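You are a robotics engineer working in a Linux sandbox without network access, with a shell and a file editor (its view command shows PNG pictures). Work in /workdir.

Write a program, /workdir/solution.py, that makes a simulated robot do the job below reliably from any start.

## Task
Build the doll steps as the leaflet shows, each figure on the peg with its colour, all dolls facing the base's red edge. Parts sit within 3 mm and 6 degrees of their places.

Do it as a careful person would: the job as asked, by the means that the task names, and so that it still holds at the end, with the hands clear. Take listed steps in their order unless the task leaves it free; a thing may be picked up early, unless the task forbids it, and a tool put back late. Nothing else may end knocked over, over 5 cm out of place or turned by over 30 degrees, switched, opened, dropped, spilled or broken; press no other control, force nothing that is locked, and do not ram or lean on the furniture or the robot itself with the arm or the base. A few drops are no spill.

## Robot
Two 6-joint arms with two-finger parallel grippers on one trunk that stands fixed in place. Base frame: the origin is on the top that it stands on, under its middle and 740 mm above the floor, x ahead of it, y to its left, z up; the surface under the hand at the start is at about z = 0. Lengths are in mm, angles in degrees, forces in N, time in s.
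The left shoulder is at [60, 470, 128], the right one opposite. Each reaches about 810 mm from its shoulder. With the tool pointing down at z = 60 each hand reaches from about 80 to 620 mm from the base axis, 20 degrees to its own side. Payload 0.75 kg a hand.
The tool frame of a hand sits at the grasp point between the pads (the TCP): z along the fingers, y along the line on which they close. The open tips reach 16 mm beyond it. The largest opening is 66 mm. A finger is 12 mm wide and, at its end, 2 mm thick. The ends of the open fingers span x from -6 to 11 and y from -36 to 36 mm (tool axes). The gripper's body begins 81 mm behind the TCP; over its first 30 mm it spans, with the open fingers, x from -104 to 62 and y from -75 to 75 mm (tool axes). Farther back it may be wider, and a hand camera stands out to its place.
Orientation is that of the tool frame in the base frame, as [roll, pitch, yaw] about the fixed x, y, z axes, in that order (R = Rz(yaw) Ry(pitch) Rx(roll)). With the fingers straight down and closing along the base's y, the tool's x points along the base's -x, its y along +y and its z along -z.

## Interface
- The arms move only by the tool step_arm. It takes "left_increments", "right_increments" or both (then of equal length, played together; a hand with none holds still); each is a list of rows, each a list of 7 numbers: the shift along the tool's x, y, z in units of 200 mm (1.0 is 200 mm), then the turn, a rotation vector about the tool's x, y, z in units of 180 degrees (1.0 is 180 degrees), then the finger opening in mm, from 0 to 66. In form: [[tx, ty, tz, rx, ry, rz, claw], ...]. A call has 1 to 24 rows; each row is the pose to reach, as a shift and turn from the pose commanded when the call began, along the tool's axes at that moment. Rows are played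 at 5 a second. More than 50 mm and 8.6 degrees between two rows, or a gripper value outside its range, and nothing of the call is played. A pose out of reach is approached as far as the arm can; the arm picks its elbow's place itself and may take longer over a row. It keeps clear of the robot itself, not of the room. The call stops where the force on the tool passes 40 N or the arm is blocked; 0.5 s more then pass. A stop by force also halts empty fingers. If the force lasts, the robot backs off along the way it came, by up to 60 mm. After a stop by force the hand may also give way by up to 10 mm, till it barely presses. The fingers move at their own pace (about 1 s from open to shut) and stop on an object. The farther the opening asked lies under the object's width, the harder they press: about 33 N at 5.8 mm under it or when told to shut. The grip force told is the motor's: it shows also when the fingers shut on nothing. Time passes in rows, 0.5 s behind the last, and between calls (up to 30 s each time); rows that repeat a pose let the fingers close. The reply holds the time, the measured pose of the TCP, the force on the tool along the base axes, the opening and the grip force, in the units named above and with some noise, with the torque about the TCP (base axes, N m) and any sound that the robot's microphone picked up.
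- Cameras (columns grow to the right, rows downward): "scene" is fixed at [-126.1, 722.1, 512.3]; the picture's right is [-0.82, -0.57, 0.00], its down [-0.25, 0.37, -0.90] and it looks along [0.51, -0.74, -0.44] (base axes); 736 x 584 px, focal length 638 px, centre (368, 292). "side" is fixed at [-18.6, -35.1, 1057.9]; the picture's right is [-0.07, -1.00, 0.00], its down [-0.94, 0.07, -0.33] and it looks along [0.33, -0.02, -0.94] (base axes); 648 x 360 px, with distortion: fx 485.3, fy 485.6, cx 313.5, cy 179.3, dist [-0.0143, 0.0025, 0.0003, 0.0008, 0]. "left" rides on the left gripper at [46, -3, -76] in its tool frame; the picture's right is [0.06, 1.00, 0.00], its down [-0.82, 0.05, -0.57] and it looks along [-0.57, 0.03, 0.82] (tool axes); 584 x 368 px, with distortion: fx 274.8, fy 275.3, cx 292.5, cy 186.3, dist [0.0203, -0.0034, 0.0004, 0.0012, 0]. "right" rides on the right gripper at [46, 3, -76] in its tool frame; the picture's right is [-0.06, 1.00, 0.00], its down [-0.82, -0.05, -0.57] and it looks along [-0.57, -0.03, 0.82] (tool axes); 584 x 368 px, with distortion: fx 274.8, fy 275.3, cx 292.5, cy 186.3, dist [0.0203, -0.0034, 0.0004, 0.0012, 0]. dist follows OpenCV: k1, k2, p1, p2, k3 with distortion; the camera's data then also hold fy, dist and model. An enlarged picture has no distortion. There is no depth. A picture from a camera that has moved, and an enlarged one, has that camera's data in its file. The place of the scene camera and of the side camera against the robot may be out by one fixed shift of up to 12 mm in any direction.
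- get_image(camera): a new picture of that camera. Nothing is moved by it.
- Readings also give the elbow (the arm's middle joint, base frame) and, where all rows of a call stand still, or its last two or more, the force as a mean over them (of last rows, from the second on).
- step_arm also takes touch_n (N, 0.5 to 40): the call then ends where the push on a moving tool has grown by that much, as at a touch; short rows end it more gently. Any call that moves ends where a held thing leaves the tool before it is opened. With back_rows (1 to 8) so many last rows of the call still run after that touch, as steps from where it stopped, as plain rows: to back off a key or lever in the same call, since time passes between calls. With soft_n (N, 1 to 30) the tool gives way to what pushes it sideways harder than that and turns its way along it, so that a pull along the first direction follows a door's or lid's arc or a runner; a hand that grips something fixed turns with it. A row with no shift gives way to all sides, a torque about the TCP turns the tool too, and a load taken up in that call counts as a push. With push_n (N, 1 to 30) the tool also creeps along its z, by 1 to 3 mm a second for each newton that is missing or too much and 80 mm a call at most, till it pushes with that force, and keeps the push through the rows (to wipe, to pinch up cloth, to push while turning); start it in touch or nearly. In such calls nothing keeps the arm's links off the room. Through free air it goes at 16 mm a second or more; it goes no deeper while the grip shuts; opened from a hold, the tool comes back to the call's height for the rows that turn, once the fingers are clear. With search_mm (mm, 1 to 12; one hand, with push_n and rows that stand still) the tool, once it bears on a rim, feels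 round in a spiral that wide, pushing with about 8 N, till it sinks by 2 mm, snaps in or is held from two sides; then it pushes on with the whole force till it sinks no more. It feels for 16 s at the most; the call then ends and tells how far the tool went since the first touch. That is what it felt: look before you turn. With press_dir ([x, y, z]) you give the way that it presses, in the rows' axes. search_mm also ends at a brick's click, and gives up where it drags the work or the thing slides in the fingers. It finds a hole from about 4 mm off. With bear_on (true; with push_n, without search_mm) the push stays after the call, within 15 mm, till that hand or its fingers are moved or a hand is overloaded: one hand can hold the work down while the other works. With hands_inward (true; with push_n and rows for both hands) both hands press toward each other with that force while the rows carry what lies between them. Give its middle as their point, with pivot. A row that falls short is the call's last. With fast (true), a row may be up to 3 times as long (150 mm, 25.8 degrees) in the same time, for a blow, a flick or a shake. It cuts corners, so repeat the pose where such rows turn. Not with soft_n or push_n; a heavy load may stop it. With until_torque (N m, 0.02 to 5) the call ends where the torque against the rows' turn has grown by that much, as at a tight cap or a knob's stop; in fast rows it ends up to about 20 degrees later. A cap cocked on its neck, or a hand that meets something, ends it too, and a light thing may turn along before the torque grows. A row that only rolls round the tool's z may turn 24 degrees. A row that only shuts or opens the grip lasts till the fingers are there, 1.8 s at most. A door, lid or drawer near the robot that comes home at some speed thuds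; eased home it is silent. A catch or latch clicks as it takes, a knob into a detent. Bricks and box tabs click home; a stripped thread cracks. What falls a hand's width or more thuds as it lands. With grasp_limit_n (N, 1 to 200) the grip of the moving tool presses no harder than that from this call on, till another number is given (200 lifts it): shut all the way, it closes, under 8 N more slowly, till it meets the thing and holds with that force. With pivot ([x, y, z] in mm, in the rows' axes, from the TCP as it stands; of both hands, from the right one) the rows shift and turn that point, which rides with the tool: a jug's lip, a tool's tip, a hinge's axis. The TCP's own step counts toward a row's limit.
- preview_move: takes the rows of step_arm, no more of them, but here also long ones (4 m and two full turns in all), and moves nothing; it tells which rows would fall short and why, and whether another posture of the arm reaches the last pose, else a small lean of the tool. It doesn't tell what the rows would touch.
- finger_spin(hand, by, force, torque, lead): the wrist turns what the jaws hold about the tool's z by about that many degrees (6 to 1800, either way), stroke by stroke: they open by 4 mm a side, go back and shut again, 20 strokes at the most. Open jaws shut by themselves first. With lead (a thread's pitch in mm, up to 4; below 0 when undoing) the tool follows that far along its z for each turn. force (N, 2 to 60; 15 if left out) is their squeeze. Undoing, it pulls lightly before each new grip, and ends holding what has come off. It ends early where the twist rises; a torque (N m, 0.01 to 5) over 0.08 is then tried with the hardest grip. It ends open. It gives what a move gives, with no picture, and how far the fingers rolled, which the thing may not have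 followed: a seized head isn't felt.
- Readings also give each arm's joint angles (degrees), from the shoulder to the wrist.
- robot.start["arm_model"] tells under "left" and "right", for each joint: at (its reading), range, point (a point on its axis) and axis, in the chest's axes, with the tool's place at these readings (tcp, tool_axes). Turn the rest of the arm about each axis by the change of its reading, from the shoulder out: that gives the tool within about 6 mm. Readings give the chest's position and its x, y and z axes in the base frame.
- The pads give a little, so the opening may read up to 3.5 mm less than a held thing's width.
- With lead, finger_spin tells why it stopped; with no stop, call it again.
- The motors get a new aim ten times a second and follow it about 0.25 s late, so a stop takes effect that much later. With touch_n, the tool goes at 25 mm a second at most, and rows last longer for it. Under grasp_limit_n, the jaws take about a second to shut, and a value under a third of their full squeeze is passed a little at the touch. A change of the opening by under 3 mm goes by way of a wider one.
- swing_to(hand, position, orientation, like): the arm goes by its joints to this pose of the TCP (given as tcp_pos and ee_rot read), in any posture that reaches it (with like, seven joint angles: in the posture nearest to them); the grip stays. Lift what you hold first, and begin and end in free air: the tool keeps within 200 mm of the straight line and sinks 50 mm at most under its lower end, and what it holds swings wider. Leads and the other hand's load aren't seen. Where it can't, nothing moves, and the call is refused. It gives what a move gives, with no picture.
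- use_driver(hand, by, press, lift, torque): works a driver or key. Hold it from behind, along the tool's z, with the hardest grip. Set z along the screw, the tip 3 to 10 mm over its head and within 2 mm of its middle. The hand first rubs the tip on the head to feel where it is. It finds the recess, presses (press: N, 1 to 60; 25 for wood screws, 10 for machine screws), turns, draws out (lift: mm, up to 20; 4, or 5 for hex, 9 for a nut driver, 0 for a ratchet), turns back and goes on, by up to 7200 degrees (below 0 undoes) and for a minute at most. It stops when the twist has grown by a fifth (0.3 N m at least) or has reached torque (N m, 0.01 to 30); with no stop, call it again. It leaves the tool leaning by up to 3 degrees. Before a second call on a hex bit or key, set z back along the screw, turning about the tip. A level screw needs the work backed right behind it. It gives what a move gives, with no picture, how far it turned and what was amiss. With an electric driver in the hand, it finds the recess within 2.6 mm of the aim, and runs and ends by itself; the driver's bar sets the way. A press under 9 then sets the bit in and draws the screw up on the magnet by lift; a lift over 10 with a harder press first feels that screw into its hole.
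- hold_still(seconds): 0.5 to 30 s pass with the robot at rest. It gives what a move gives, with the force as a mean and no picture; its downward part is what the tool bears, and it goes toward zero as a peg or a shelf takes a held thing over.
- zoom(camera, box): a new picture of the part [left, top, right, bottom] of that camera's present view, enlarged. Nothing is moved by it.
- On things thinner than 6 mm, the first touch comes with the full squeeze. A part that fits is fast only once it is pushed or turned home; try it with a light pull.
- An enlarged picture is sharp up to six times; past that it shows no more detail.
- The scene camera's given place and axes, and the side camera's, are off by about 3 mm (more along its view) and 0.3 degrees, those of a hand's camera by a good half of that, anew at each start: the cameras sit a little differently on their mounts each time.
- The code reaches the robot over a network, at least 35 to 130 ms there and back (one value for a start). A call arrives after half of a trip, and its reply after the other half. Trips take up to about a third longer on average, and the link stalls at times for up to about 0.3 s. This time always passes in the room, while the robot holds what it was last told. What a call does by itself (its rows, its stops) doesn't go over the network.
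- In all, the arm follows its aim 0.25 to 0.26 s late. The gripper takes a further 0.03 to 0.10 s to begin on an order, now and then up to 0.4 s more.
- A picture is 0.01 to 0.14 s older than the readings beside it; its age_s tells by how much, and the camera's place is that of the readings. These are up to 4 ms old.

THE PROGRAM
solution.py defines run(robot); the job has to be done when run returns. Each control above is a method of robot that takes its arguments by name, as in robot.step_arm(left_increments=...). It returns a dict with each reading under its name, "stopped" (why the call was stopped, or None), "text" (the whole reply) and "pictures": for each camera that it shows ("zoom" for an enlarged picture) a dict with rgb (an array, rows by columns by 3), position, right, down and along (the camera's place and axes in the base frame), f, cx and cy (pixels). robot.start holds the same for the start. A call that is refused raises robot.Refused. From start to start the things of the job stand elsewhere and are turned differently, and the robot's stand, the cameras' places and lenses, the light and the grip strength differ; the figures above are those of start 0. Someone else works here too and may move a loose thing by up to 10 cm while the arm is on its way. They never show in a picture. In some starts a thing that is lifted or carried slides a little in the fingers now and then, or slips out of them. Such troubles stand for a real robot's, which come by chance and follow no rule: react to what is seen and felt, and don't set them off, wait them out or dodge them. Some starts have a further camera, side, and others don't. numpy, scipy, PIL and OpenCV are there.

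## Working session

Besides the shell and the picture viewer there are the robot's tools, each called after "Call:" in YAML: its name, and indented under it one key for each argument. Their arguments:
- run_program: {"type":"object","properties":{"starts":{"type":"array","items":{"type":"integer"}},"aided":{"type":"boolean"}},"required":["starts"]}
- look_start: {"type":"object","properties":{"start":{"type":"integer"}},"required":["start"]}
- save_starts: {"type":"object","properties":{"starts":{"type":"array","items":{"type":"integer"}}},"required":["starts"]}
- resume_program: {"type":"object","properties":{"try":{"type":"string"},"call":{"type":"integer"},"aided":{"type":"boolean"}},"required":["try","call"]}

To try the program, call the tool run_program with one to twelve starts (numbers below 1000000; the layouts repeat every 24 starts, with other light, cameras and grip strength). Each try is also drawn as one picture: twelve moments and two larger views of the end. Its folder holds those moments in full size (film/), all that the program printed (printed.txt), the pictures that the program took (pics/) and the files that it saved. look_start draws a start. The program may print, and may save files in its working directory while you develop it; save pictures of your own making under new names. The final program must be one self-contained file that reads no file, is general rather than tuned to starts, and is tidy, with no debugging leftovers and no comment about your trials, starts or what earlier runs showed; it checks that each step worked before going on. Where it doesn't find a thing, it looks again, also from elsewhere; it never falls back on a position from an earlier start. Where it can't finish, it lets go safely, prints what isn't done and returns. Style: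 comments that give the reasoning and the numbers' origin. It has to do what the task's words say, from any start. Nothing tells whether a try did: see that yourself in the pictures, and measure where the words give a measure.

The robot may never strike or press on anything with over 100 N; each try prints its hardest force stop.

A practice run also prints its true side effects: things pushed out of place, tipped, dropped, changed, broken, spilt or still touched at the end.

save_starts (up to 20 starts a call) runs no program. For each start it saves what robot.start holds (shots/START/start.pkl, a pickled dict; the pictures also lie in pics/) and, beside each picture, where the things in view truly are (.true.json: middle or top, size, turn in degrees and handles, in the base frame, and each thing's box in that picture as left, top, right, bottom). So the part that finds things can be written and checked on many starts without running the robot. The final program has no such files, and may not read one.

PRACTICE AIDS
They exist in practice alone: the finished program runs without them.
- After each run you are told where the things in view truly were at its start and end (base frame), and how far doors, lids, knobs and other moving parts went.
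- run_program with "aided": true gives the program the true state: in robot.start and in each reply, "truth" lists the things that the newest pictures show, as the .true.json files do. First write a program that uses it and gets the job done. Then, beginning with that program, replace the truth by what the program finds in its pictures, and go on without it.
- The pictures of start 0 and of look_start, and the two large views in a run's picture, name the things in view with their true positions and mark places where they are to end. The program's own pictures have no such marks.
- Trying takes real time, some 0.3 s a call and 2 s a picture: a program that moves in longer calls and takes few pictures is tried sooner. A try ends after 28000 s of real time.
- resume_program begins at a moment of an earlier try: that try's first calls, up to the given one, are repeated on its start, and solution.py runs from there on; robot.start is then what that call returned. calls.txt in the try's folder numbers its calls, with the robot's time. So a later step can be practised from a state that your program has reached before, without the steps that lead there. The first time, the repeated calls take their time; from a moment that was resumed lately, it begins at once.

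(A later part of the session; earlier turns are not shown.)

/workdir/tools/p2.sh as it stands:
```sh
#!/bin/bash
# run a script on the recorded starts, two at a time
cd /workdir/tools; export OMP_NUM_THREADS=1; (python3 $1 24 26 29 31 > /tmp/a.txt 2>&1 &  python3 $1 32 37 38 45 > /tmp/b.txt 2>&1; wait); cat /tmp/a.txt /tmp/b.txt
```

```bash
cd /workdir; cat src/j_search.py; cat src/f_eyes.py
```

```text
from i_hands import *

# Hand poses (x, y, z, heading, tilt) whose pictures together show the table as far as the arms reach.
OVERVIEW = {"left": [(250, 310, 300, 15, -15), (370, 130, 270, -45, 0), (260, 50, 300, 30, -15),
                     (310, 460, 300, -120, -15), (290, 520, 300, -105, -15)],
            "right": [(310, -120, 270, 60, 0), (170, -190, 270, 0, -15), (230, -270, 300, 0, -15),
                      (400, -420, 300, 60, -15), (360, -460, 300, 105, -15), (350, -540, 300, 120, -15),
                      (320, -540, 270, 15, -15)]}
# Places beyond that, to which a figure may roll.
OUTSKIRTS = np.array([(130, -760), (330, -760), (540, -720), (60, -220), (60, 220), (620, -420)])
# The ways a part can lie: turns about its x and y, and how far each may vary (degrees).
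RESTS = {"base": [(0, 0, 0, 0)], "tread": [(0, 0, 0, 0), (0, 0, 6, 4), (180, 0, 6, 4)],
         "side": [(0, 0, 0, 0), (0, 90, 5, 6), (0, -90, 5, 6)], "arch": [(0, 0, 0, 0), (90, 0, 8, 4)],
         "doll": [(0, 0, 0, 0), (98, 0, 0, 0), (80, 0, 12, 0)], "pot": [(0, 0, 0, 0), (104, 0, 0, 0), (80, 0, 12, 0)]}


class Search(Hands):
    """Finding the tray and the parts, at the start and whenever one has gone astray."""

    def __init__(self, robot):
        super().__init__(robot)
        self.base = Part("base", "base", base_shape())
        self.sides = [Part(name, "side", side_shape()) for name in ("first side", "second side")]
        self.treads = [Part(name, "tread", tread_shape(*colours)) for name, colours in TREADS.items()]
        self.arch = Part("arch", "arch", arch_shape())
        self.figures = {paint: Part("pot", "pot", pot_shape()) if paint == GREY else
                        Part(name + " doll", "doll", doll_shape(paint)) for name, paint in FIGURES.items()}
        self.racked = [*self.sides, *self.treads, self.arch]

    def still(self, view):
        """Frees a view from its hand, so that it stays true when the arm moves on."""
        view.hand = Body("past hand", None, view.hand.T)
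        return view

    def overview(self, calibrated=True, raised=0):
        views = []
        for arm in self.arms:
            self.park(self.other(arm))
            for x, y, z, heading, tilt in OVERVIEW[arm.name]:
                for higher in (raised, raised + 50):
                    try:
                        self.travel(arm, down((x, y, z + higher), heading, tilt), OPEN)
                    except NoWay:
                        continue
                    view = self.eyes.snap(arm)
                    if calibrated:
                        self.measure([view])
                    views.append(self.still(view))
                    break
        return views

    def balance(self, arm, views):
        """Sets a camera's colours by the grey felt. Whatever the camera's cast, the common tints in view
        are those of grey things and of wood, and grey is the colder."""
        rgb = np.vstack([cv2.blur(v.rgb, (5, 5))[::3, ::3][v.free[::3, ::3]] for v in views])
        rgb = rgb[np.all((rgb > 25) & (rgb < 235), 1)]
        tint = np.log(rgb[:, ::2] / rgb[:, 1:2])
        some = self.rng.choice(tint, 2000)
        crowd = np.sum(cdist(some, some) < 0.05, 1)
        mode = min(some[crowd > crowd.max() / 4], key=lambda t: t[0] - t[1])
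        for _ in range(4):
            near = np.linalg.norm(tint - mode, axis=1) < 0.1
            mode = np.median(tint[near], 0)
        # The pale wall and the leaflet share that tint; the felt is the darker third.
        gain = (110 / np.percentile(rgb[near, 1], 33) / np.exp([mode[0], 0, mode[1]])).astype(np.float32)
        self.eyes.gain[arm] *= gain
        for view in views:
            view.brighten(gain)

    def find_tray(self, views):
        """The three coloured treads in their rack give the tray away; its edges then fix the arms.

        Tells whether it was found, that is, in at least a third of each camera's views.
        """
        treads = Shape()
        for name, (paint, _) in TREADS.items():
            treads.box(paint, (-124, 124), (-26, 26), (0, TREAD_TOP), shift(*RACKS[name]))
        treads.done()
        ground = Ground([Body("rack", slab_shape((0, 800), (-700, 700), treads.lo[2]), np.eye(4))])
        guesses = [best_poses(treads, RESTS["base"], [Evidence(v, [self.room], True)], ground, count=1)[0]
                   for v in views]
        order = np.argsort([-score for _, score in guesses])
        self.tray.local = guesses[order[0]][0]
        self.things = [self.tray, *self.racked]
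        for part in self.racked:
            part.local, part.parent = shift(*RACKS[part.name]), self.tray
        # The first round teaches the filter; the others place each view with all that it has learnt.
        left = [views[k] for k in order]
        for last in (False, False, True):
            for view in views if last else list(left):
                view.hand.local = self.eyes.predict(view, self.eyes.state)
                result = self.eyes.locate([view], {}, self.things, self.things, learn=not last)
                TRACE("fit", [view], result)
                if not last and result.found > 0.5:
                    left.remove(view)
        return all(3 * sum(v.arm is arm for v in left) <= 2 * sum(v.arm is arm for v in views) for arm in self.arms)

    def find_leaflet(self, views):
        """The leaflet leans somewhere along the tray's back edge, where it is in the hands' way."""
        leaflet, tries = Body("leaflet", leaflet_shape(), np.eye(4), self.tray), []
        for x in range(-300, 301, 40):
            leaflet.local = shift(x, 212, 0) @ pose(rot_x(-30 * DEG))
            doubt = leaflet.doubt(self.tray.T @ shift(x, 212, 0), (20, 6, 0), (2, 0, 3))
            tries.append((fit(views, {leaflet: doubt}, [leaflet], [leaflet, *self.things]).score, leaflet.local))
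        TRACE("leaflet", np.array([t[0] for t in tries]).round())
        leaflet.local = max(tries, key=lambda t: t[0])[1]
        self.things.append(leaflet)

    def ground(self):
        """What a part can rest on; nothing stays on top of the arch or of a figure."""
        return Ground([self.room] + [b for b in self.things
                                     if not (isinstance(b, Part) and (b.figure or b is self.arch))])

    def find(self, parts, views, near=None):
        """Searches the views for parts whose places are unknown, and adds those found to the things."""
        ground = self.ground()
        evidence = [Evidence(v, [self.room, *self.things], not parts[0].figure) for v in views]

        def search(part):
            return best_poses(part.shape, RESTS[part.kind], evidence, ground, near)

        # The surest is settled first, and its pixels then speak for no other.
        for part in sorted(parts, key=lambda p: -search(p)[0][1]) if parts[1:] else parts:
            guesses = search(part)
            first = apply(guesses[0][0], part.shape.centre)
            # Figures have one shape and colours of their own, so a strong score settles a figure's place.
            sure = part.figure and guesses[0][1] > 0.8
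            traced = [(score, *self.trace(part, T, views)) for T, score in guesses
                      if score > 0.1 and not (sure and np.linalg.norm(apply(T, part.shape.centre) - first) > 45)]
            # Colours alone can mistake a part's ends, or one wood for another, so the edges have most of the say.
            _, support, T = max(traced, key=lambda t: (t[0] + 0.2) * t[1] ** 3, default=(0, 0, None))
            TRACE("found", part.name, first, guesses[0][1], support,
                  *(() if T is None else (apply(T, part.shape.centre), np.arccos(T[2, 2].clip(-1, 1)) / DEG)))
            if sure or support > 0.45:
                part.put(T, self.tray)
                part.seated, part.yaw_doubt = False, np.pi * (part.kind == "doll")
                self.things.append(part)
                for e in evidence:
                    e.explain(part)

    def trace(self, part, T, views):
        """The share of a part's edges that the views bear out near the guess T, and its pose then."""
        body = Part(part.name, part.kind, part.shape)
        body.local = T
        lean = 0 if part is self.base or part.figure and body.upright else 3
        for mm, degrees in ((3, 6), (1.5, 3)) if part.figure else ((12, 6), (3, 2)):
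            doubt = body.level_doubt(mm, degrees, lean * (0.4 if part.figure else 2), lean)
            result = fit(views, {body: doubt}, [body], [body, *self.things])
        return result.support[body] * result.seen[body] / (result.seen[body] + 30), body.T

    def take_stock(self):
        """Finds everything. Till then, the hands keep above 150 mm, the height of the racked parts."""
        for raised in (0, 35):
            self.things, self.fog = [], [Body("fog", slab_shape((150, 700), (-660, 660), 150), np.eye(4))]
            views = self.overview(False, raised)
            for arm in self.arms:
                self.eyes.seat_camera(arm, [v for v in views if v.arm is arm])
                self.balance(arm, [v for v in views if v.arm is arm])
            if self.find_tray(views):
                break
        else:
            raise Trouble("the tray was not found")
        self.fog = []
        self.find_leaflet(views)
        result = fit(views, {p: p.level_doubt(1.5, 0.7) for p in self.racked}, self.racked, self.things)
        TRACE("fit", views[:1], result)
        self.find([self.base], views)
        if self.base not in self.things:
            # What has not been found may still be in the way.
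            self.fog = [Body("fog", slab_shape((150, 700), (-660, 660), 90), np.eye(4))]
            views += self.overview(raised=20)
            self.fog = []
            self.find([self.base], views)
        if self.base not in self.things:
            raise Trouble("the base was not found")
        self.find(list(self.figures.values()), views, (self.tray.T[:3, 3], 680))

    def look(self, points, distances, prefer=None, ignore=(), swap=False):
        """Brings a camera to bear on the points: the right one, unless they lie far to the left."""
        for arm in self.arms if (points[:, 1].mean() > 130) != swap else self.arms[::-1]:
            for _ in range(2):
                try:
                    return arm, self.face(arm, points, distances, (0, 15, 30, 45), prefer, ignore)
                except NoWay:
                    self.park(self.other(arm))
        raise NoWay("there is no place to look from")

    def look_round(self, part, place, count):
        """Searches the ground round a place for a lost part, from so many sides at the most; gives the views."""
        place, views, headings = np.r_[place, self.ground().under(place) + 20], [], []
        # A part is moved by 100 mm at the most; one that falls mostly stays as near.
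        wide = 100 + part.shape.radius
        ring = place + [(r * np.cos(a), r * np.sin(a), 0) for r in (20, 0.6 * wide) for a in np.arange(6) * 60 * DEG]
        fog = Body("fog", Shape().disc(WOOD, *place[:2], 0, place[2] + part.shape.hi[2], wide).done(), np.eye(4))
        for k in range(count):
            self.fog = [fog]
            try:
                arm, heading = self.look(ring, (230, 290, 350, 420), swap=k == 2,
                                         prefer=lambda h: sum(4 * np.exp(-abs(wrap(h - old))) for old in headings))
            except NoWay:
                continue
            finally:
                self.fog = []
            headings.append(heading)
            view = self.eyes.snap(arm)
            self.measure([view])
            views.append(self.still(view))
            if len(views) > 1:
                self.find([part], views, (place, wide + 60))
                if part in self.things:
                    break
        return views

    def seek(self, part):
        """Finds a part anew: round its last place, failing that on the whole table, and then beyond."""
        before, riders = part.middle, [b for b in self.things if b.rides_on(part)]
        self.things = [b for b in self.things if b not in riders]
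        try:
            views = self.look_round(part, before[:2], 4 if riders else 0)
            if part not in self.things:
                self.find([part], views + self.overview())
            for place in sorted(OUTSKIRTS, key=lambda p: np.linalg.norm(p - before[:2])):
                if part.figure and part not in self.things:
                    self.look_round(part, place, 2)
        finally:
            self.things += [b for b in riders if b is not part]
        if part not in self.things:
            raise Trouble(f"the {part.name} is not to be seen")
        # If it has not moved after all, its edges merely show badly in this light.
        if np.linalg.norm(part.middle - before) < 8 and part.upright:
            part.share = 0.35

    def inspect(self, part):
        """A close look at a part, from the front if it is a doll whose heading is known."""
        front = yaw_of(part.T) + np.pi / 2
        known = part.kind == "doll" and part.upright and part.yaw_doubt < 45 * DEG
        arm, _ = self.look(part.corners(-3), (140, 180, 230) if part.figure else (260, 320),
                           (lambda h: abs(wrap(h - front))) if known else None, [part])
        self.confirm([self.eyes.snap(arm)], part)
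        if part.figure:
            self.read_face(arm, part)
from e_parts import *
from c_arm import *

WHOLE = (0, 0, 584, 368)
# Corners of a finger and of its carriage, 1 mm too large; y counts from the pad.
FINGER_HULLS = ([(11, -0.8, 17), (-5, -0.8, 17), (-15, -0.8, -55), (22, -0.8, -66), (11, 3.5, 17), (31, 22, -48)],
                [(31.5, 6, -47.5), (31.5, 36, -47.5), (22, 6, -66), (22, 50, -66)])
# Three stretches of a fingertip's outline as the hand's camera sees it: its back, its end and its pad.
FINGERTIP = np.vstack([np.linspace(a, b, 10) for a, b in (
    ((8.7, 2.4, 14.7), (12.8, 7.9, -2.7)), ((7.4, 0, 16), (-0.6, 0, 16)), ((-1.7, 0, 14.6), (-6.2, 0, -11.2)))])


def camera_pose(picture):
    u, _, v = np.linalg.svd(np.array([picture["right"], picture["down"], picture["along"]]).T)
    return pose(u @ v, picture["position"])


class Eyes:
    """The two hand cameras, and what their pictures have told about the arms' errors.

    The readings are up to 6 degrees off, but mostly by fixed amounts per joint. A Kalman
    filter learns these, with the tray's place, from every picture that shows the tray.
    """

    def __init__(self, robot, arms, tray):
        self.robot, self.arms, self.tray = robot, arms, tray
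        self.mount = {a: inv(a.reading) @ camera_pose(robot.start["pictures"][a.name]) for a in arms}
        self.gain = {a: np.ones(3, np.float32) for a in arms}
        self.state = np.zeros(51)
        self.doubt = np.diag(np.r_[ARM_SPREAD, ARM_SPREAD, 30, 30, 4 * DEG] ** 2)

    def seat_camera(self, arm, views):
        """Finds the camera's true place on the hand, up to 3 mm from the given one, by the open fingertips.

        The fingers are what stays dark in all views.
        """
        outline = FINGERTIP + [0, arm.width / 2, 0]
        outline = np.vstack([outline, outline * [1, -1, 1]])

        def pixels(offset):
            return views[0].project(apply(inv(shift(*offset) @ self.mount[arm]), outline))

        light = np.max([view.rgb for view in views], (0, 3)).clip(0, 150).astype(np.uint8)
        (left, top), (right, bottom) = np.rint([pixels(np.zeros(3)).min(0) - 25, pixels(np.zeros(3)).max(0) + 25]).astype(int)
        lit = light > cv2.threshold(light[top:bottom, left:right], 0, 255, cv2.THRESH_OTSU)[0]
        distance = gaussian_filter(distance_transform_edt(lit) - distance_transform_edt(~lit), 1)
        found = least_squares(lambda offset: map_coordinates(distance, pixels(offset).T[::-1], order=1), np.zeros(3),
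                              loss="soft_l1", bounds=(-5, 5))
        TRACE("camera", arm.name, found.x, float(np.median(abs(found.fun))))
        # With a dark thing behind a finger in every view the outline doesn't fit; then the given place stays.
        if np.median(abs(found.fun)) < 1:
            self.mount[arm] = shift(*found.x) @ self.mount[arm]
            for view in views:
                view.mount = self.mount[arm]

    def snap(self, arm, around=None):
        """A picture of the whole view or of the part round some points; zoom undoes the lens."""
        box = np.array(WHOLE, float)
        if around is not None:
            X = apply(inv(arm.hand.T @ self.mount[arm]), around)
            pixels = np.clip(278 * X[:, :2] / np.maximum(X[:, 2:], 1) + box[2:] / 2, 0, box[2:])
            # Pictures are sharp up to six times; more than four adds little but lag to the fit.
            half = box[2:] / 2 * np.clip(max(np.ptp(pixels, axis=0) / box[2:]), 0.25, 1)
            middle = np.clip((pixels.min(0) + pixels.max(0)) / 2, half, box[2:] - half)
            box = np.clip(np.r_[middle - half, middle + half], 0, np.tile(box[2:], 2))
        return self.view(arm, self.robot.zoom(camera=arm.name, box=box.tolist())["pictures"]["zoom"], arm.width)

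    def view(self, arm, picture, width, mind_other=True):
        view = View(picture, arm.hand, small(arm.errors[6:12]) @ self.mount[arm])
        view.arm, view.q = arm, arm.q
        view.brighten(self.gain[arm])
        # The hand's own fingers and their carriages, and the other arm, hide things.
        for k, corners in product((-1, 1), FINGER_HULLS):
            view.hide(apply(inv(view.mount), [(x, k * (width / 2 + y), z) for x, y, z in corners]))
        other = self.arms[arm is self.arms[0]]
        balls = other.balls(other.q, other.width)
        mask = view.free.astype(np.uint8)
        for X, radius in zip(apply(inv(view.camera), balls[:, :3]), balls[:, 3] + 3):
            if mind_other and X[2] > radius and np.linalg.norm(X[:2]) < 1.5 * X[2] + 2 * radius:
                cv2.circle(mask, np.rint(view.project(X)).astype(int).tolist(),
                           int(view.f * radius * np.linalg.norm(X) / X[2] ** 2), 0, -1)
        view.free = mask > 0
        return view

    def predict(self, view, state):
        """For that state, the hand's pose that puts the camera right against the tray."""
        errors = state[:24] if view.arm is self.arms[0] else state[24:48]
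        camera = view.arm.true(view.q, errors) @ small(errors[6:12]) @ self.mount[view.arm]
        moved = flat(*(state[48:50] - self.state[48:50]), 0, state[50] - self.state[50])
        return self.tray.T @ inv(moved) @ inv(self.tray.T) @ camera @ inv(view.mount)

    def prior(self, view):
        """The hand's expected pose, how it depends on the state, and its covariance."""
        tool = self.predict(view, self.state)
        J = np.zeros((6, 51))
        first = 24 * self.arms.index(view.arm)
        for i in [*range(first, first + 24), 48, 49, 50]:
            J[:, i] = six(inv(tool) @ self.predict(view, self.state + 1e-5 * np.eye(51)[i])) / 1e-5
        # What the model leaves unexplained is about 1 mm and a quarter degree.
        doubt = J @ self.doubt @ J.T
        return tool, J, doubt + np.diag(spread(1.0, 0.25) ** 2 + 0.01 * np.diag(doubt))

    def learn(self, view, covariance):
        """Takes the fitted pose of the view's hand, with its covariance, into the filter."""
        tool, J, doubt = self.prior(view)
        gain = self.doubt @ J.T @ np.linalg.inv(doubt)
        step = gain @ six(inv(tool) @ view.hand.T)
        self.doubt = self.doubt + gain @ (covariance - doubt) @ gain.T
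        self.state = self.state + step
        self.arms[0].errors, self.arms[1].errors = self.state[:24], self.state[24:48]
        before, self.tray.local = self.tray.T, self.tray.T @ flat(step[48], step[49], 0, step[50])
        view.hand.local = self.tray.T @ inv(before) @ view.hand.T

    def locate(self, views, free, tracked, scene, learn=True):
        """fit() with the hands free as well. Poses that the pictures don't bear out stay as they were."""
        hands = {v.hand: v for v in views}
        roots = {hand: np.linalg.cholesky(self.prior(v)[2]) for hand, v in hands.items()}
        before, tries = {b: b.local for b in [*hands, *free]}, []
        # In a new posture an arm can be a centimetre out, more than the filter expects, and the model
        # may then lock on to a neighbouring edge. So a poor match is sought again, three times as widely.
        for widen in (1, 3):
            result = fit(views, {**{hand: widen * root for hand, root in roots.items()}, **free}, tracked, scene)
            tries.append((result.found - 0.03 * widen, result, {b: b.local for b in before}))
            for body, local in before.items():
                body.local = local
            if result.found > 0.75:
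                break
        _, result, after = max(tries, key=lambda t: t[0])
        TRACE("widened", tries[0][1].found, result.found)
        for body, local in after.items():
            parts = [b for b in tracked if b.rides_on(body) or body in hands]
            if sum(result.seen[b] * (result.support[b] - 0.35) for b in parts) >= 3:
                body.local = local
        if learn and len(hands) == 1 and result.found > 0.5 and result.shows(self.tray, 0.4, 30):
            self.learn(views[0], result.covariance[:6, :6])
        for arm in self.arms:
            if arm.hand in hands:
                arm.rest = inv(arm.true(arm.q, arm.errors)) @ arm.hand.T
            else:
                arm.hand.local = arm.tool(arm.q)
        return result
```

```bash
cd /workdir; cat src/d_sight.py src/f_find.py
```

```text
from b_shape import *


class View:
    """One picture. mount is the camera's pose on the hand, a Body, that carries it."""

    def __init__(self, picture, hand, mount):
        self.rgb = np.asarray(picture["rgb"], np.float32)
        self.f, self.c = picture["f"], np.array([picture["cx"], picture["cy"]]) - 0.5
        self.size = np.array(self.rgb.shape[1::-1])
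        self.hand, self.mount = hand, mount
        self.free, self.gain = np.ones(self.rgb.shape[:2], bool), np.ones(3)

    def brighten(self, gain):
        self.rgb, self.gain = self.rgb * gain, self.gain * gain

    @property
    def camera(self):
        return self.hand.T @ self.mount

    def hide(self, points):
        """Leaves the outline of these points (camera frame) out of every search."""
        outline = np.clip(self.project(points), -5000, 5000)
        mask = self.free.astype(np.uint8)
        cv2.fillConvexPoly(mask, cv2.convexHull(np.rint(outline).astype(np.int32)), 0)
        self.free = mask > 0

    def project(self, X):
        """Points in the camera's frame to pixels."""
        return self.f * X[..., :2] / np.maximum(X[..., 2:], 1e-6) + self.c

    def rays(self, pixels):
        xy = (pixels - self.c) / self.f
        return unit(np.concatenate([xy, np.ones_like(xy[..., :1])], -1))

    def usable(self, pixels):
        at = np.rint(np.clip(pixels, 0, self.size - 1)).astype(int)
        return np.all((pixels > 1) & (pixels < self.size - 2), -1) & self.free[at[..., 1], at[..., 0]]

    def sample(self, pixels):
        return cv2.remap(self.rgb, pixels.astype(np.float32), None, cv2.INTER_LINEAR,
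                         borderMode=cv2.BORDER_REPLICATE)


def chroma(rgb):
    """Colour without brightness: red against green, and yellow against blue."""
    r, g, b = rgb[..., 0], rgb[..., 1], rgb[..., 2]
    return np.stack([r - g, (r + g - 2 * b) / 1.732], -1) / (np.maximum(np.maximum(r, g), b) + 20)[..., None]


COLOURS = np.zeros((20, 3)) + 128
COLOURS[WOOD:] = [(180, 122, 85), (232, 182, 116), (150, 150, 150), (180, 40, 33), (42, 108, 58), (245, 192, 28),
                  (210, 92, 20), (225, 218, 215), (236, 106, 166), (43, 72, 172), (100, 50, 148), (50, 43, 41),
                  (188, 202, 226), (230, 180, 140), (150, 95, 55), (200, 155, 90), *[(50, 43, 41)] * 3]
TINT = chroma(COLOURS)


def likeness(view, rgb, paint, floor, width):
    """From floor to 1, whether a colour can be that paint. Gloss pales a paint but keeps its hue."""
    # A channel at the top of the camera's range may truly be as bright as the paint would have it.
    clipped = rgb > 245 * view.gain
    light = np.where(clipped, 10, rgb / COLOURS[paint]).min(1, keepdims=True)
    seen, tint = chroma(np.maximum(rgb, clipped * light * COLOURS[paint])), TINT[paint]
    strength = np.clip(np.sum(seen * tint, -1) / (np.sum(tint * tint, -1) + 1e-9), 0.6, 1.2)
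    miss = np.sum((seen - strength[..., None] * tint) ** 2, -1)
    return np.where((paint == NOTHING) | (paint >= HEAD), 0.8, floor + (1 - floor) * np.exp(-miss / (2 * width ** 2)))


def visible_edges(view, body, scene, spacing):
    """The body's edge points that should show in the view, about spacing pixels apart.

    Gives the points (body frame), their pixels, the edge's normal in the picture, and the
    paints behind and ahead along that normal.
    """
    camera = view.camera
    to_camera = inv(camera) @ body.T
    points, along = body.shape.edges(inv(to_camera)[:3, 3])
    X = apply(to_camera, points)
    pixels = view.project(X)
    run = view.project(X + 0.1 * along @ to_camera[:3, :3].T) - pixels
    # The golden ratio thins the points evenly, however long an edge looks.
    keep = (np.arange(len(X)) * 0.618034 % 1 < np.linalg.norm(run, axis=1) * 10 / spacing)
    low, high = body.shape.vague
    keep &= (X[:, 2] > 15) & view.usable(pixels) & ((points[:, 2] <= low) | (points[:, 2] >= high))
    points, pixels, depth = points[keep], pixels[keep], np.linalg.norm(X[keep], axis=1)
    normal = unit(run[keep][:, ::-1] * [1, -1])
    # Four rays across the edge: it has to be in front, part two different surfaces, and
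    # have no other edge within two pixels that would blur into it.
    across = pixels + np.array([-1.4, -0.3, 0.3, 1.4])[:, None, None] * normal
    t, paint, face = cast(scene, camera[:3, 3], view.rays(across.reshape(-1, 2)) @ camera[:3, :3].T)
    t, paint, face = np.minimum(t, 1e4).reshape(4, -1), paint.reshape(4, -1), face.reshape(4, -1, 3)

    def alike(a, b, step):
        smooth = (np.sum(face[a] * face[b], 1) > 0.75) & (abs(t[a] - t[b]) < step * depth / view.f)
        return (paint[a] == paint[b]) & (smooth | (paint[a] == NOTHING))

    good = abs(np.minimum(t[1], t[2]) - depth) < 0.5 + 4 * depth / view.f
    good &= ~alike(1, 2, 8) & alike(0, 1, 20) & alike(2, 3, 20)
    return points[good], pixels[good], normal[good], paint[1, good], paint[2, good]


def edge_peaks(view, shape, pixels, normal, behind, ahead, reach):
    """For each edge point, the weight of a real edge at each half pixel along its normal."""
    offsets = np.arange(-2 * reach - 12, 2 * reach + 13) / 2
    line = pixels[:, None] + offsets[:, None] * normal[:, None]
    sideways = (normal[:, ::-1] * [1, -1])[:, None]
    # The mean of five parallel lines quiets the grain of the felt and of the camera.
    rgb = sum(view.sample(line + k * sideways) for k in (-2.4, -1.2, 0, 1.2, 2.4)) / 5
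    change = np.linalg.norm(rgb[:, 12:-8] - rgb[:, 8:-12], axis=2)
    top = (change[:, 1:-1] > change[:, :-2]) & (change[:, 1:-1] >= change[:, 2:])
    i, j = np.nonzero(top & view.usable(line[:, 11:-11]))
    j = j + 1
    low, mid, high = change[i, j - 1], change[i, j], change[i, j + 1]
    where = j + 0.5 * (low - high) / (low - 2 * mid + high)

    def beside(steps):
        return rgb[i, np.clip(j + 10 + steps, 0, len(offsets) - 1)]

    contrast = mid / (np.linalg.norm(beside(-4) + beside(4), axis=1) / 2 + 40)
    weight = contrast ** 3 / (contrast ** 3 + 0.15 ** 3)
    # At its very outline a glossy thing mirrors the room, so its paint may show only farther in.
    # The round figures also take on the colours of what they stand on.
    leeway = (0.1, 0.13) if shape.boxes else (0.25, 0.2)
    for sign, paint in ((-1, behind[i]), (1, ahead[i])):
        near, far = (likeness(view, beside(steps * sign), paint, *leeway) for steps in (4, 12))
        weight *= np.maximum(near, 0.8 * far)
    # Where a line crosses many edges, finding one of them says little.
    weight /= np.maximum(np.bincount(i, weight, len(pixels)) / (1 + reach / 15), 1)[i]
    table = np.zeros((2,) + change.shape)
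    table[0, i, j], table[1, i, j] = weight, weight * (where / 2 - reach - 1)
    return table


def best_match(table, J, start, sigma, tries, rng):
    """The change of the unknowns (in units of their spread) that lays the edges on the peaks.

    J gives each edge point's shift in pixels per unit. From several random guesses, each
    point is drawn to the peaks near it, with "near" narrowing from round to round.
    """
    count, width = table.shape[1:]
    rows, reach = np.arange(count), (width - 1) / 4
    x = np.vstack([np.zeros(len(start)), rng.normal(size=(tries - 1, len(start))) - start])
    outer = (J[:, :, None] * J[:, None, :]).reshape(count, -1)
    for blur in sigma:
        mass, moment = gaussian_filter1d(table, 2 * blur, axis=2, mode="constant") * (5 * blur)
        # Neighbouring points share their errors (light, blur), so each counts for less.
        trust = 1 / (4 * blur * blur)
        for _ in range(3):
            moved = x @ J.T
            at = np.clip(np.rint(2 * (moved + reach)).astype(int), 0, width - 1)
            near = mass[rows, at] * (abs(moved) < reach + 1)
            weight = trust * near / (near + 0.15)
            target = moment[rows, at] / (mass[rows, at] + 1e-9)
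            H = (weight @ outer).reshape(-1, len(start), len(start)) + np.eye(len(start))
            x = np.linalg.solve(H, ((weight * target) @ J - start)[..., None])[..., 0]
        score = np.log1p(near / 0.15).sum(1) - np.sum((x + start) ** 2, 1)
        order = np.argsort(-score)[:max(6, len(x) // 2)]
        x, H, near = x[order], H[order], near[order]
    return x[0], H[0], near[0]


class Fit:
    """How well the pictures bore the model out: for each body, seen is the number of its edge
    points that should show and support the share of them found."""

    def __init__(self, tracked, owner, near, state, root, covariance):
        self.seen = {b: int(np.sum(owner == k)) for k, b in enumerate(tracked)}
        self.support = {b: np.sum(near[owner == k] > 0.15) / max(self.seen[b], 1) for k, b in enumerate(tracked)}
        self.found = np.sum(near > 0.15) / (len(near) + 10)
        self.score = np.log1p(near / 0.15).sum() - state @ state
        self.change = (root @ state).reshape(-1, 6)
        self.covariance = root @ covariance @ root.T

    def shows(self, body, share, points=20):
        return self.seen.get(body, 0) >= points and self.support[body] >= share


def fit(views, free, tracked, scene):
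    """Moves the free bodies, and all that rides on them, till the tracked ones' edges match.

    free gives each body's doubt(); the hands that carry the cameras may be among them.
    The scene holds whatever can hide an edge.
    """
    rng = np.random.default_rng(0)
    start = [b.local for b in free]
    root = block_diag(*free.values())
    root = root[:, root.any(0)]
    state = np.zeros(root.shape[1])
    for stage in range(4):
        found, rows, owner = [], [], []
        for view in views:
            camera = view.camera
            for k, body in enumerate(tracked):
                if not in_sight(view, body):
                    continue
                points, pixels, normal, *paints = visible_edges(view, body, scene, 6 if stage else 9)
                if not len(points):
                    continue
                X = apply(inv(camera) @ body.T, points)
                pull = np.c_[normal, -np.sum(normal * X[:, :2], 1) / X[:, 2]] * view.f / X[:, 2:]
                J = np.zeros((len(X), len(root)))
                for n, node in enumerate(free):
                    sign = body.rides_on(node) - view.hand.rides_on(node)
                    if sign:
                        to_node = inv(node.T) @ camera
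                        g = pull @ to_node[:3, :3].T
                        J[:, 6 * n:6 * n + 6] = sign * np.c_[g, np.cross(apply(to_node, X), g)]
                found.append((view, body.shape, pixels, normal, *paints))
                rows.append(J @ root)
                owner += [k] * len(X)
        near, H = np.zeros(0), np.eye(len(state))
        if not found:
            break
        J = np.vstack(rows)
        doubt = np.percentile(np.linalg.norm(J, axis=1), 85)
        reach = int(np.clip(2.5 * doubt, 5, 70)) if stage == 0 else (int(np.clip(doubt, 5, 9)), 4, 3)[stage - 1]
        table = np.concatenate([edge_peaks(*f, reach) for f in found], 1)
        blurs = [b for b in (12, 7, 4, 2.4, 1.4, 0.8) if b <= max(reach / 3, 0.8)]
        step, H, near = best_match(table, J, state, blurs, (48, 1, 1, 1)[stage], rng)
        state += step
        for body, local, change in zip(free, start, (root @ state).reshape(-1, 6)):
            body.local = local @ small(change)
    return Fit(tracked, np.array(owner, int), near, state, root, np.linalg.inv(H))


def in_sight(view, body):
    X = apply(inv(view.camera) @ body.T, body.shape.centre)
    margin = body.shape.radius * 1.6
    return np.all((X[:2] > -view.c / view.f * X[2] - margin)
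                  & (X[:2] < (view.size - view.c) / view.f * X[2] + margin))
from f_eyes import *


# --------------------------------------------------------------------------------------
# Finding a part anew. Each pixel gives the odds that it shows a certain paint rather than
# what is known to lie behind it; a pose is as good as the odds summed over the part's skin.
# --------------------------------------------------------------------------------------
def colour_code(rgb):
    """One of 32 x 32 x 32 cells, on a root scale so that dark colours are told apart too."""
    k = (np.sqrt(np.clip(rgb, 0, 255)) * 2).astype(int)
    return (k[..., 0] * 32 + k[..., 1]) * 32 + k[..., 2]


def colour_shares(codes):
    counts = np.bincount(codes, minlength=32 ** 3).astype(np.float32).reshape(32, 32, 32)
    return gaussian_filter(counts, 0.6).ravel() / (len(codes) + 1)


@cache
def paint_table(gain):
    """For each paint, the log share of each colour cell under light of all strengths, for a camera's gain."""
    rng, n, table = np.random.default_rng(0), 40000, []
    for colour in COLOURS:
        light = np.exp(rng.normal(-0.45, 0.32, (n, 1)) + rng.normal(0, 0.025, (n, 3)))
        # The wooden table throws warm light on things, and gloss adds white.
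        light *= np.exp(rng.exponential(0.08, (n, 1)) * [1, 0.1, -1.2])
        rgb = np.hypot(colour, rng.lognormal(3.3, 0.8, (n, 1))) * light
        table.append(colour_shares(colour_code(np.minimum(rgb, 253 * np.array(gain)))))
    table[HEAD] = 0.6 * table[HEAD] + 0.4 * table[SKIN]
    table[LEAF] = 0.3 * (table[GREEN] + table[GREY] + table[BROWN]) + 0.1 * table[BLACK]
    return np.log(np.array(table) + 1e-6)


class Evidence:
    """A view, held against the scene that is known to be in it.

    The colours to expect of a wide surface are counted in the view itself, which allows for shadows
    and clutter. Where the part sought could fill much of the surface, the known paints serve.
    """

    def __init__(self, view, scene, fills=False):
        self.view, self.camera, self.table = view, view.camera, paint_table(tuple(view.gain))
        width, height = view.size
        grid = np.stack(np.meshgrid(np.arange(1.5, width + 2, 4), np.arange(1.5, height + 2, 4)), -1)
        depth, label, _ = cast(scene, self.camera[:3, 3], view.rays(grid.reshape(-1, 2)) @ self.camera[:3, :3].T)

        def enlarged(cells):
            return np.kron(cells.reshape(grid.shape[:2]), np.ones((4, 4), cells.dtype))[:height, :width]

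        self.depth, self.code, label = enlarged(np.minimum(depth, 1e4)), colour_code(view.rgb), enlarged(label)
        expected = np.full(self.code.shape, 2e-5)
        for paint in np.unique(label[view.free]):
            region = label == paint
            wide = not fills and paint in (NOTHING, WOOD, FELT, WHITE, BLACK) and np.sum(region & view.free) > 5000
            shares = colour_shares(self.code[region & view.free]) if wide else np.exp(self.table[paint])
            # The scene is a few pixels out, so near a border either side's colours are expected.
            region = cv2.dilate(region.astype(np.uint8), np.ones((7, 7))) > 0
            expected[region] = np.maximum(expected[region], shares[self.code[region]])
        self.expected = np.log(expected)

    def odds(self, paint, row, column):
        return np.clip(self.table[paint, self.code[row, column]] - self.expected[row, column], -2, 3)

    def score(self, shape, R, p, count=150):
        """For many poses: the odds summed over the skin that shows, and the share of it that does."""
        points, paint, normal = (a[:count] for a in shape.skin)
        turn = (self.camera[:3, :3].T @ R).transpose(0, 2, 1)
        X = points @ turn + apply(inv(self.camera), p)[:, None]
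        far = np.linalg.norm(X, axis=2)
        pixels = self.view.project(X)
        column, row = np.rint(np.clip(pixels, 0, self.view.size - 1)).astype(int).transpose(2, 0, 1)
        shows = self.view.usable(pixels) & (far < self.depth[row, column] + 10)
        # A point counts by the area that it takes up in the picture, and not at all near the outline.
        shows = shows * np.maximum(-1.7 * np.sum(normal @ turn * X, 2) / far - 0.3, 0)
        return np.mean(shows * self.odds(paint, row, column), 1), shows.mean(1)

    def explain(self, body):
        """Takes a found part's pixels out of the evidence for others."""
        points = apply(inv(self.camera) @ body.T, body.shape.points)
        if points[:, 2].min() > 10:
            self.view = copy(self.view)
            self.view.hide(points)

    def hints(self, paint):
        """A row for each pixel that speaks for the paint: its weight, the eye, its ray, and how far that goes."""
        row, column = 2 * np.array(np.nonzero(self.view.free[::2, ::2] & (self.depth[::2, ::2] < 900)))
        weight = self.odds(paint, row, column) - 0.8
        rays = self.view.rays(np.c_[column, row]) @ self.camera[:3, :3].T
        return np.c_[weight ** 2, 0 * rays + self.camera[:3, 3], rays, self.depth[row, column]][weight > 0]


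class Ground:
    """The height of the scene on a 3 mm grid over the work area."""
    FIRST, LAST = np.array([10.0, -895]), np.array([700.0, 620])

    def __init__(self, scene):
        x, y = np.meshgrid(*(np.arange(a, b + 3, 3) for a, b in zip(self.FIRST, self.LAST)), indexing="ij")
        eye = np.array([0, 0, 1e6])
        rays = unit(np.c_[x.ravel(), y.ravel(), 0 * x.ravel()] - eye)
        far, paint, _ = cast(scene, eye, rays)
        heights = np.clip(eye[2] + far * rays[:, 2], 0, 400).reshape(x.shape)
        # A figure sinks over a peg.
        self.heights = np.where(paint.reshape(x.shape) == PEG, minimum_filter(heights, 5), heights)

    def under(self, xy):
        at = np.rint((np.clip(xy, self.FIRST, self.LAST) - self.FIRST) / 3).astype(int)
        return self.heights[at[..., 0], at[..., 1]]

    def rest(self, shape, R, xy):
        """Where the shape's origin is when, so turned, it rests with its centre over xy."""
        points = shape.balls[:, :3] - shape.centre
        points = points[::len(points) // 150 + 1] @ R.transpose(0, 2, 1)
        # Drawn in a little, so that a part does not seem to rest on what is merely beside it.
        z = np.max(self.under(xy[:, None] + 0.7 * points[..., :2]) - points[..., 2], 1)
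        return np.c_[xy, z] - R @ shape.centre


def best_poses(shape, rests, evidence, ground, near=None, count=12):
    """So many distinct poses that the evidence favours, the best first, with their scores.

    rests lists the ways it may lie, as turns about its x and y and how far these may vary.
    near, a point and a distance, limits the search.
    """
    rng = np.random.default_rng(0)
    points, paints, _ = shape.skin
    rests, guesses = np.array(rests, float) * DEG, []

    def turns(x):
        return Rotation.from_euler("ZXY", x[:, 2:5]).as_matrix()

    def judge(x):
        R = turns(x)
        p = ground.rest(shape, R, x[:, :2])
        score, shown = np.sum([e.score(shape, R, p) for e in evidence], 0)
        allowed = np.all((x[:, :2] > ground.FIRST) & (x[:, :2] < ground.LAST), 1) & (p[:, 2] < 175)
        if near is not None:
            allowed &= np.linalg.norm(x[:, :2] - near[0][:2], axis=1) < near[1]
        # A pose that fits well should beat one that fits loosely in more views.
        return np.where(allowed, score / np.sqrt(shown + 0.2), -10), p

    # First guesses put a random point of the skin on the ray of a pixel that has its paint.
    for paint in np.flatnonzero(np.bincount(paints) > 0.04 * len(paints)):
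        hints, n = np.vstack([e.hints(paint) for e in evidence]), 500
        if len(hints):
            _, eye, ray, far = np.hsplit(rng.choice(hints, n, p=hints[:, 0] / hints[:, 0].sum()), (1, 4, 7))
            x = np.c_[np.zeros((n, 2)), rng.uniform(0, 2 * np.pi, n), rests[rng.integers(len(rests), size=n)]]
            R = turns(x)
            point = (R @ points[rng.choice(np.flatnonzero(paints == paint), n), :, None])[..., 0]
            # It lies before what the ray would hit; how far before follows from the ground beneath it.
            height = (eye + ray * far)[:, 2] + rng.uniform(5, 120, n)
            for _ in range(3):
                hit = eye + ray * ((height - eye[:, 2]) / np.minimum(ray[:, 2], -0.05))[:, None]
                x[:, :2] = (hit - point + R @ shape.centre)[:, :2]
                height = (ground.rest(shape, R, x[:, :2]) + point)[:, 2]
            guesses.append(x)
    if not guesses:
        return [(np.eye(4), 0.0)]
    x = np.vstack(guesses)
    # The best of each way of lying then climb on their own, in ever smaller random steps.
    score = judge(x)[0]
    x = np.vstack([x[np.argsort(-np.where(np.all(x[:, 3:] == r, 1), score, -20))[:36 // len(rests)]] for r in rests])
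    for size, keep in zip((1, 1, 0.7, 0.5, 0.35, 0.25, 0.15, 0.1, 0.06), (36, 24, 16, 12, 8, 6, 4, 3, 1)):
        steps = size * np.c_[np.tile([0.16 * shape.radius] * 2 + [0.25], (len(x), 1)), x[:, 5:], 0 * x[:, 5:]]
        trial = x + steps * rng.normal(size=(min(400 // len(x), 30), len(x), 7))
        trial[0] = x
        score = judge(trial.reshape(-1, 7))[0].reshape(-1, len(x))
        x = trial[score.argmax(0), np.arange(len(x))][np.argsort(-score.max(0))]
        # One whose points lie within a tenth of the part's size of a better one's adds nothing.
        marks = points[:12] @ turns(x).transpose(0, 2, 1) + judge(x)[1][:, None]
        twins = np.linalg.norm(marks[:, None] - marks, axis=3).mean(2) < 0.2 * shape.radius
        x = x[~np.tril(twins, -1).any(1)][:max(keep, count)]
    return [(pose(R, p), score) for R, score, p in zip(turns(x), *judge(x))]


def facing(doll, view, scene):
    """The turn about its axis that lays the doll's model face on the one in the view, and its doubt.

    The head is unrolled into a map of azimuth and height, on which the turn is a shift.
    """
    azimuth, z = np.meshgrid(np.arange(360) * DEG, np.arange(44.6, 56, 0.3))
    ring = np.sqrt(HEAD_RADIUS ** 2 - (z - HEAD_Z) ** 2)
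    out = np.stack([ring * np.sin(azimuth), -ring * np.cos(azimuth), z - HEAD_Z], -1)
    points, eye = apply(doll.T @ shift(0, 0, HEAD_Z), out), view.camera[:3, 3]
    pixels, rays = view.project(apply(inv(view.camera), points)), unit(points - eye)
    free = cast(scene, eye, rays.reshape(-1, 3))[0].reshape(z.shape) > np.linalg.norm(points - eye, axis=2) - 2
    square_on = -np.sum(out @ doll.T[:3, :3].T * rays, 2) / HEAD_RADIUS
    weight = np.clip(3 * square_on - 0.8, 0, 1) * free * view.usable(pixels)
    r, g, b = view.sample(pixels).transpose(2, 0, 1)

    def match(seen, model):
        return np.fft.irfft(np.sum(np.fft.rfft(seen * weight) * np.fft.rfft(model).conj(), 0))

    # Even in shade, skin is yellower than hair by 35 grey levels; low down, the hair mirrors the dress.
    warm = np.clip((r + g - 2 * b - 36) / 10, -1, 1) * (z > 48)
    score = match(warm, abs(wrap(azimuth)) < HAIRLINE) / np.sum(z[:, 0] > 48)
    # Only the back of the head in view leaves a wide range of turns equally good.
    mean = np.average(np.exp(1j * azimuth[0]), weights=np.exp((score - score.max()) / 2))
    turn, doubt = np.angle(mean), np.sqrt(2 - 2 * min(abs(mean), 1))
    # The eyes, the bindi and the mouth are darker than the skin round them, and sharper marks.
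    spots = sum(np.clip(3 * (size - np.hypot(ring * wrap(azimuth - a * DEG), z - h)) + 0.5, 0, 1) for a, h, size in SPOTS)
    light = np.log(g + 10)
    around = [gaussian_filter(x, (5, 10), mode=("nearest", "wrap")) for x in (light * weight, weight)]
    score = match(around[0] / (around[1] + 1e-6) - light, spots) / spots.sum()
    score = np.where(abs(wrap(azimuth[0] - turn)) < 10 * DEG + doubt, score, 0)
    TRACE("facing", doll.name, turn / DEG, doubt / DEG, float(score.max()))
    if score.max() > 0.15:
        return np.angle(np.sum(np.maximum(score - 0.7 * score.max(), 0) * np.exp(1j * azimuth[0]))), 1.5 * DEG
    return turn, max(doubt, 3 * DEG)
```

```bash
cd /workdir; cat tools/rk3.py; cat tools/dry2.py; cat p2.sh; cat tools/sub.py; cat tools/build.py
```

```text
from dry2 import *
n=int(sys.argv[1])
class D(Dry):
    def sweep(s,arm,figure):
        side,middle=arm.held,figure.middle
        out=(middle-arm.shoulder)*[1,1,0];level=Ground([s.room,s.tray]).under(middle[:2])
        print('level',level,'tray',s.tray.T[:3,3],yaw_of(s.tray.T)/DEG,[(f.name[:3],f.middle[:2].round()) for f in s.figures.values()])
        for turn,length in product((45,60,75),(140,110,80,50)):
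            way=rot_z(turn*DEG)@unit(out)
            track=[(*(middle+t*way)[:2],16+(level>17)*level,15) for t in range(20,length+30,10)]
            room=s.room_for(np.array(track),[s.room,figure,side]).min()
            behind=middle-way*(np.max((middle-apply(figure.T,figure.shape.points))@way)+10)
            o=[]
            for past,end in product((6,2),(-1,1)):
                start=flat(*behind[:2],TRAY_TOP+5,np.arctan2(way[1],way[0])+np.pi*(end*turn<0))@shift(0,end*past,0)@shift(0,-end*81,0)
                poses=[shift(0,0,70)@start,*(shift(*t*length*way)@start for t in np.linspace(0,1,8))]
                edges=np.vstack([apply(T,side.shape.points[::5]) for T in poses])
                o.append((past,end,round(s.reach(arm,[T@inv(side.local) for T in poses],arm.width,[side,figure])),round(s.room_for(np.c_[edges,np.zeros(len(edges))],[side,figure]).min())))
            print(turn,length,round(room),o)
        sys.exit()
j=D(Rb(n));j.n=n;j.build()
"whole job on a kinematic stand-in with perfect sight: dry2.py starts..."
import os;os.environ["OMP_NUM_THREADS"]="1"
from util import *
from fakerobot import Kin
import c_arm,l_job,j_search,i_hands,g_bench,k_plan
from l_job import *
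c_arm.LAG[:]=0
LOG=[]
for m in(l_job,j_search,i_hands,g_bench,k_plan): m.TRACE=lambda *a:LOG.append(a)
class Rb(Kin):
    class Refused(Exception): pass
    def hold_still(s,seconds): return s.r
class R:
    found=1
    def shows(s,*a): return True
class Dry(Job):
    def take_stock(s):
        n=s.n;tray,B=true_bodies(n);s.tray.local=tray.T;s.things=[s.tray];rng=np.random.default_rng(n)
        S=sorted([B['side1'],B['side2']],key=lambda b:-b.T[1,3]);B['first side'],B['second side']=S;B['pot']=B['toy water pot'];G=Ground([s.room,s.tray])
        for p in [s.base,*s.racked,*s.figures.values()]:
            b=B[p.name];p.put(b.T,s.tray);t=getattr(b,'truth',None)
            if t and t['tilt']:
                Rm=rot_z(rng.uniform(0,6.3))@rot_x(t['tilt']*DEG);p.put(pose(Rm,G.rest(p.shape,Rm[None],np.array([t['centre'][:2]]))[0]),s.tray)
            s.things.append(p)
        s.things.append(Body('leaflet',leaflet_shape(),shift(-200,212,0)@pose(rot_x(-33*DEG)),s.tray));s.overview(False)
    def measure(s,*a): return R()
    def retrace(s,*a): pass
    def read_face(s,arm,d): d.yaw_doubt=1.5*DEG*(d.kind=='doll')
    def find(s,parts,*a): s.things+=parts
    def pick(s,a,p,g,*k): s.robot.want=g.width;Job.pick(s,a,p,g,*k)
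if __name__=='__main__':
  for n in map(int,sys.argv[1:]):
    LOG.clear();rb=Rb(n);t=time.time();j=Dry(rb);j.n=n;j.build()
    for a in j.arms: j.park(a)
    o=[]
    for a in LOG:
        if a[0]=='take': o.append(a[1][:3]+('L' if a[2]=='left' else '')+'%.1f'%a[4])
        if a[0]=='aside': o.append('>(%d,%d%s)'%(*a[2][:2],'' if a[4]>.9 else ' lying'))
        if a[0]=='sweep': o.append('SWEEP %s %s %s %.0f %s'%a[1:])
        if a[0]=='detour': o.append('~%d'%a[2])
        if a[0]=='stroke': o.append('B%s%d/%d'%(a[1][0],a[2],a[3]))
        if a[0] in('TROUBLE','noway'): o.append('!'+str(a[-1]))
    print(n,'%.0fs'%(time.time()-t),'rows',rb.rows,'missing',[p.name for p in j.places if not p.seated],' '.join(o).replace(' >','>'),flush=True)
def sub(p,a,b,n=1):
    p='/workdir/'+(p if '/' in p else 'src/'+p);s=open(p).read();assert a in s,(p,a);open(p,'w').write(s.replace(a,b,n))
def cut(p,a,b,new):
    "replace from the text a up to (not including) the text b"
    p='/workdir/'+(p if '/' in p else 'src/'+p);s=open(p).read();i=s.index(a);j=s.index(b,i) if b else len(s);open(p,'w').write(s[:i]+new+s[j:])
"build.py [dev]: joins src/*.py into solution.py"
import sys,glob,re,ast
dev='dev' in sys.argv
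DOC=open('/workdir/src/_doc.txt').read()
out=[]
for f in sorted(glob.glob('/workdir/src/[a-z]_*.py')):
    s=open(f).read()
    s=re.sub(r'^from [a-z]_\w+ import \*\n','',s,flags=re.M)
    if not dev:
        drop=set()
        for n in ast.walk(ast.parse(s)):
            if isinstance(n,ast.Expr) and 'TRACE' in (getattr(n.value,'id',None),getattr(getattr(n.value,'func',None),'id',None)):
                drop|=set(range(n.lineno-1,n.end_lineno))
        s=''.join(l for i,l in enumerate(s.splitlines(True)) if i not in drop and not l.startswith('import sys; TRACE'))
    out.append(s.strip('\n')+'\n')
s='\n\n'.join(out)
if dev: s="import sys\nsys.path[:0]=['/workdir/tools','/workdir/src']\nimport dev\n"+s+"\nrun=dev.wrap_run(run)\n"
else:
    s=DOC+s
    assert 'TRACE' not in s
compile(s,'solution.py','exec')
open('/workdir/solution.py','w').write(s)
print(len(s.splitlines()),'lines; long:',sum(len(l)>120 for l in s.splitlines()))cat: p2.sh: No such file or directory
```

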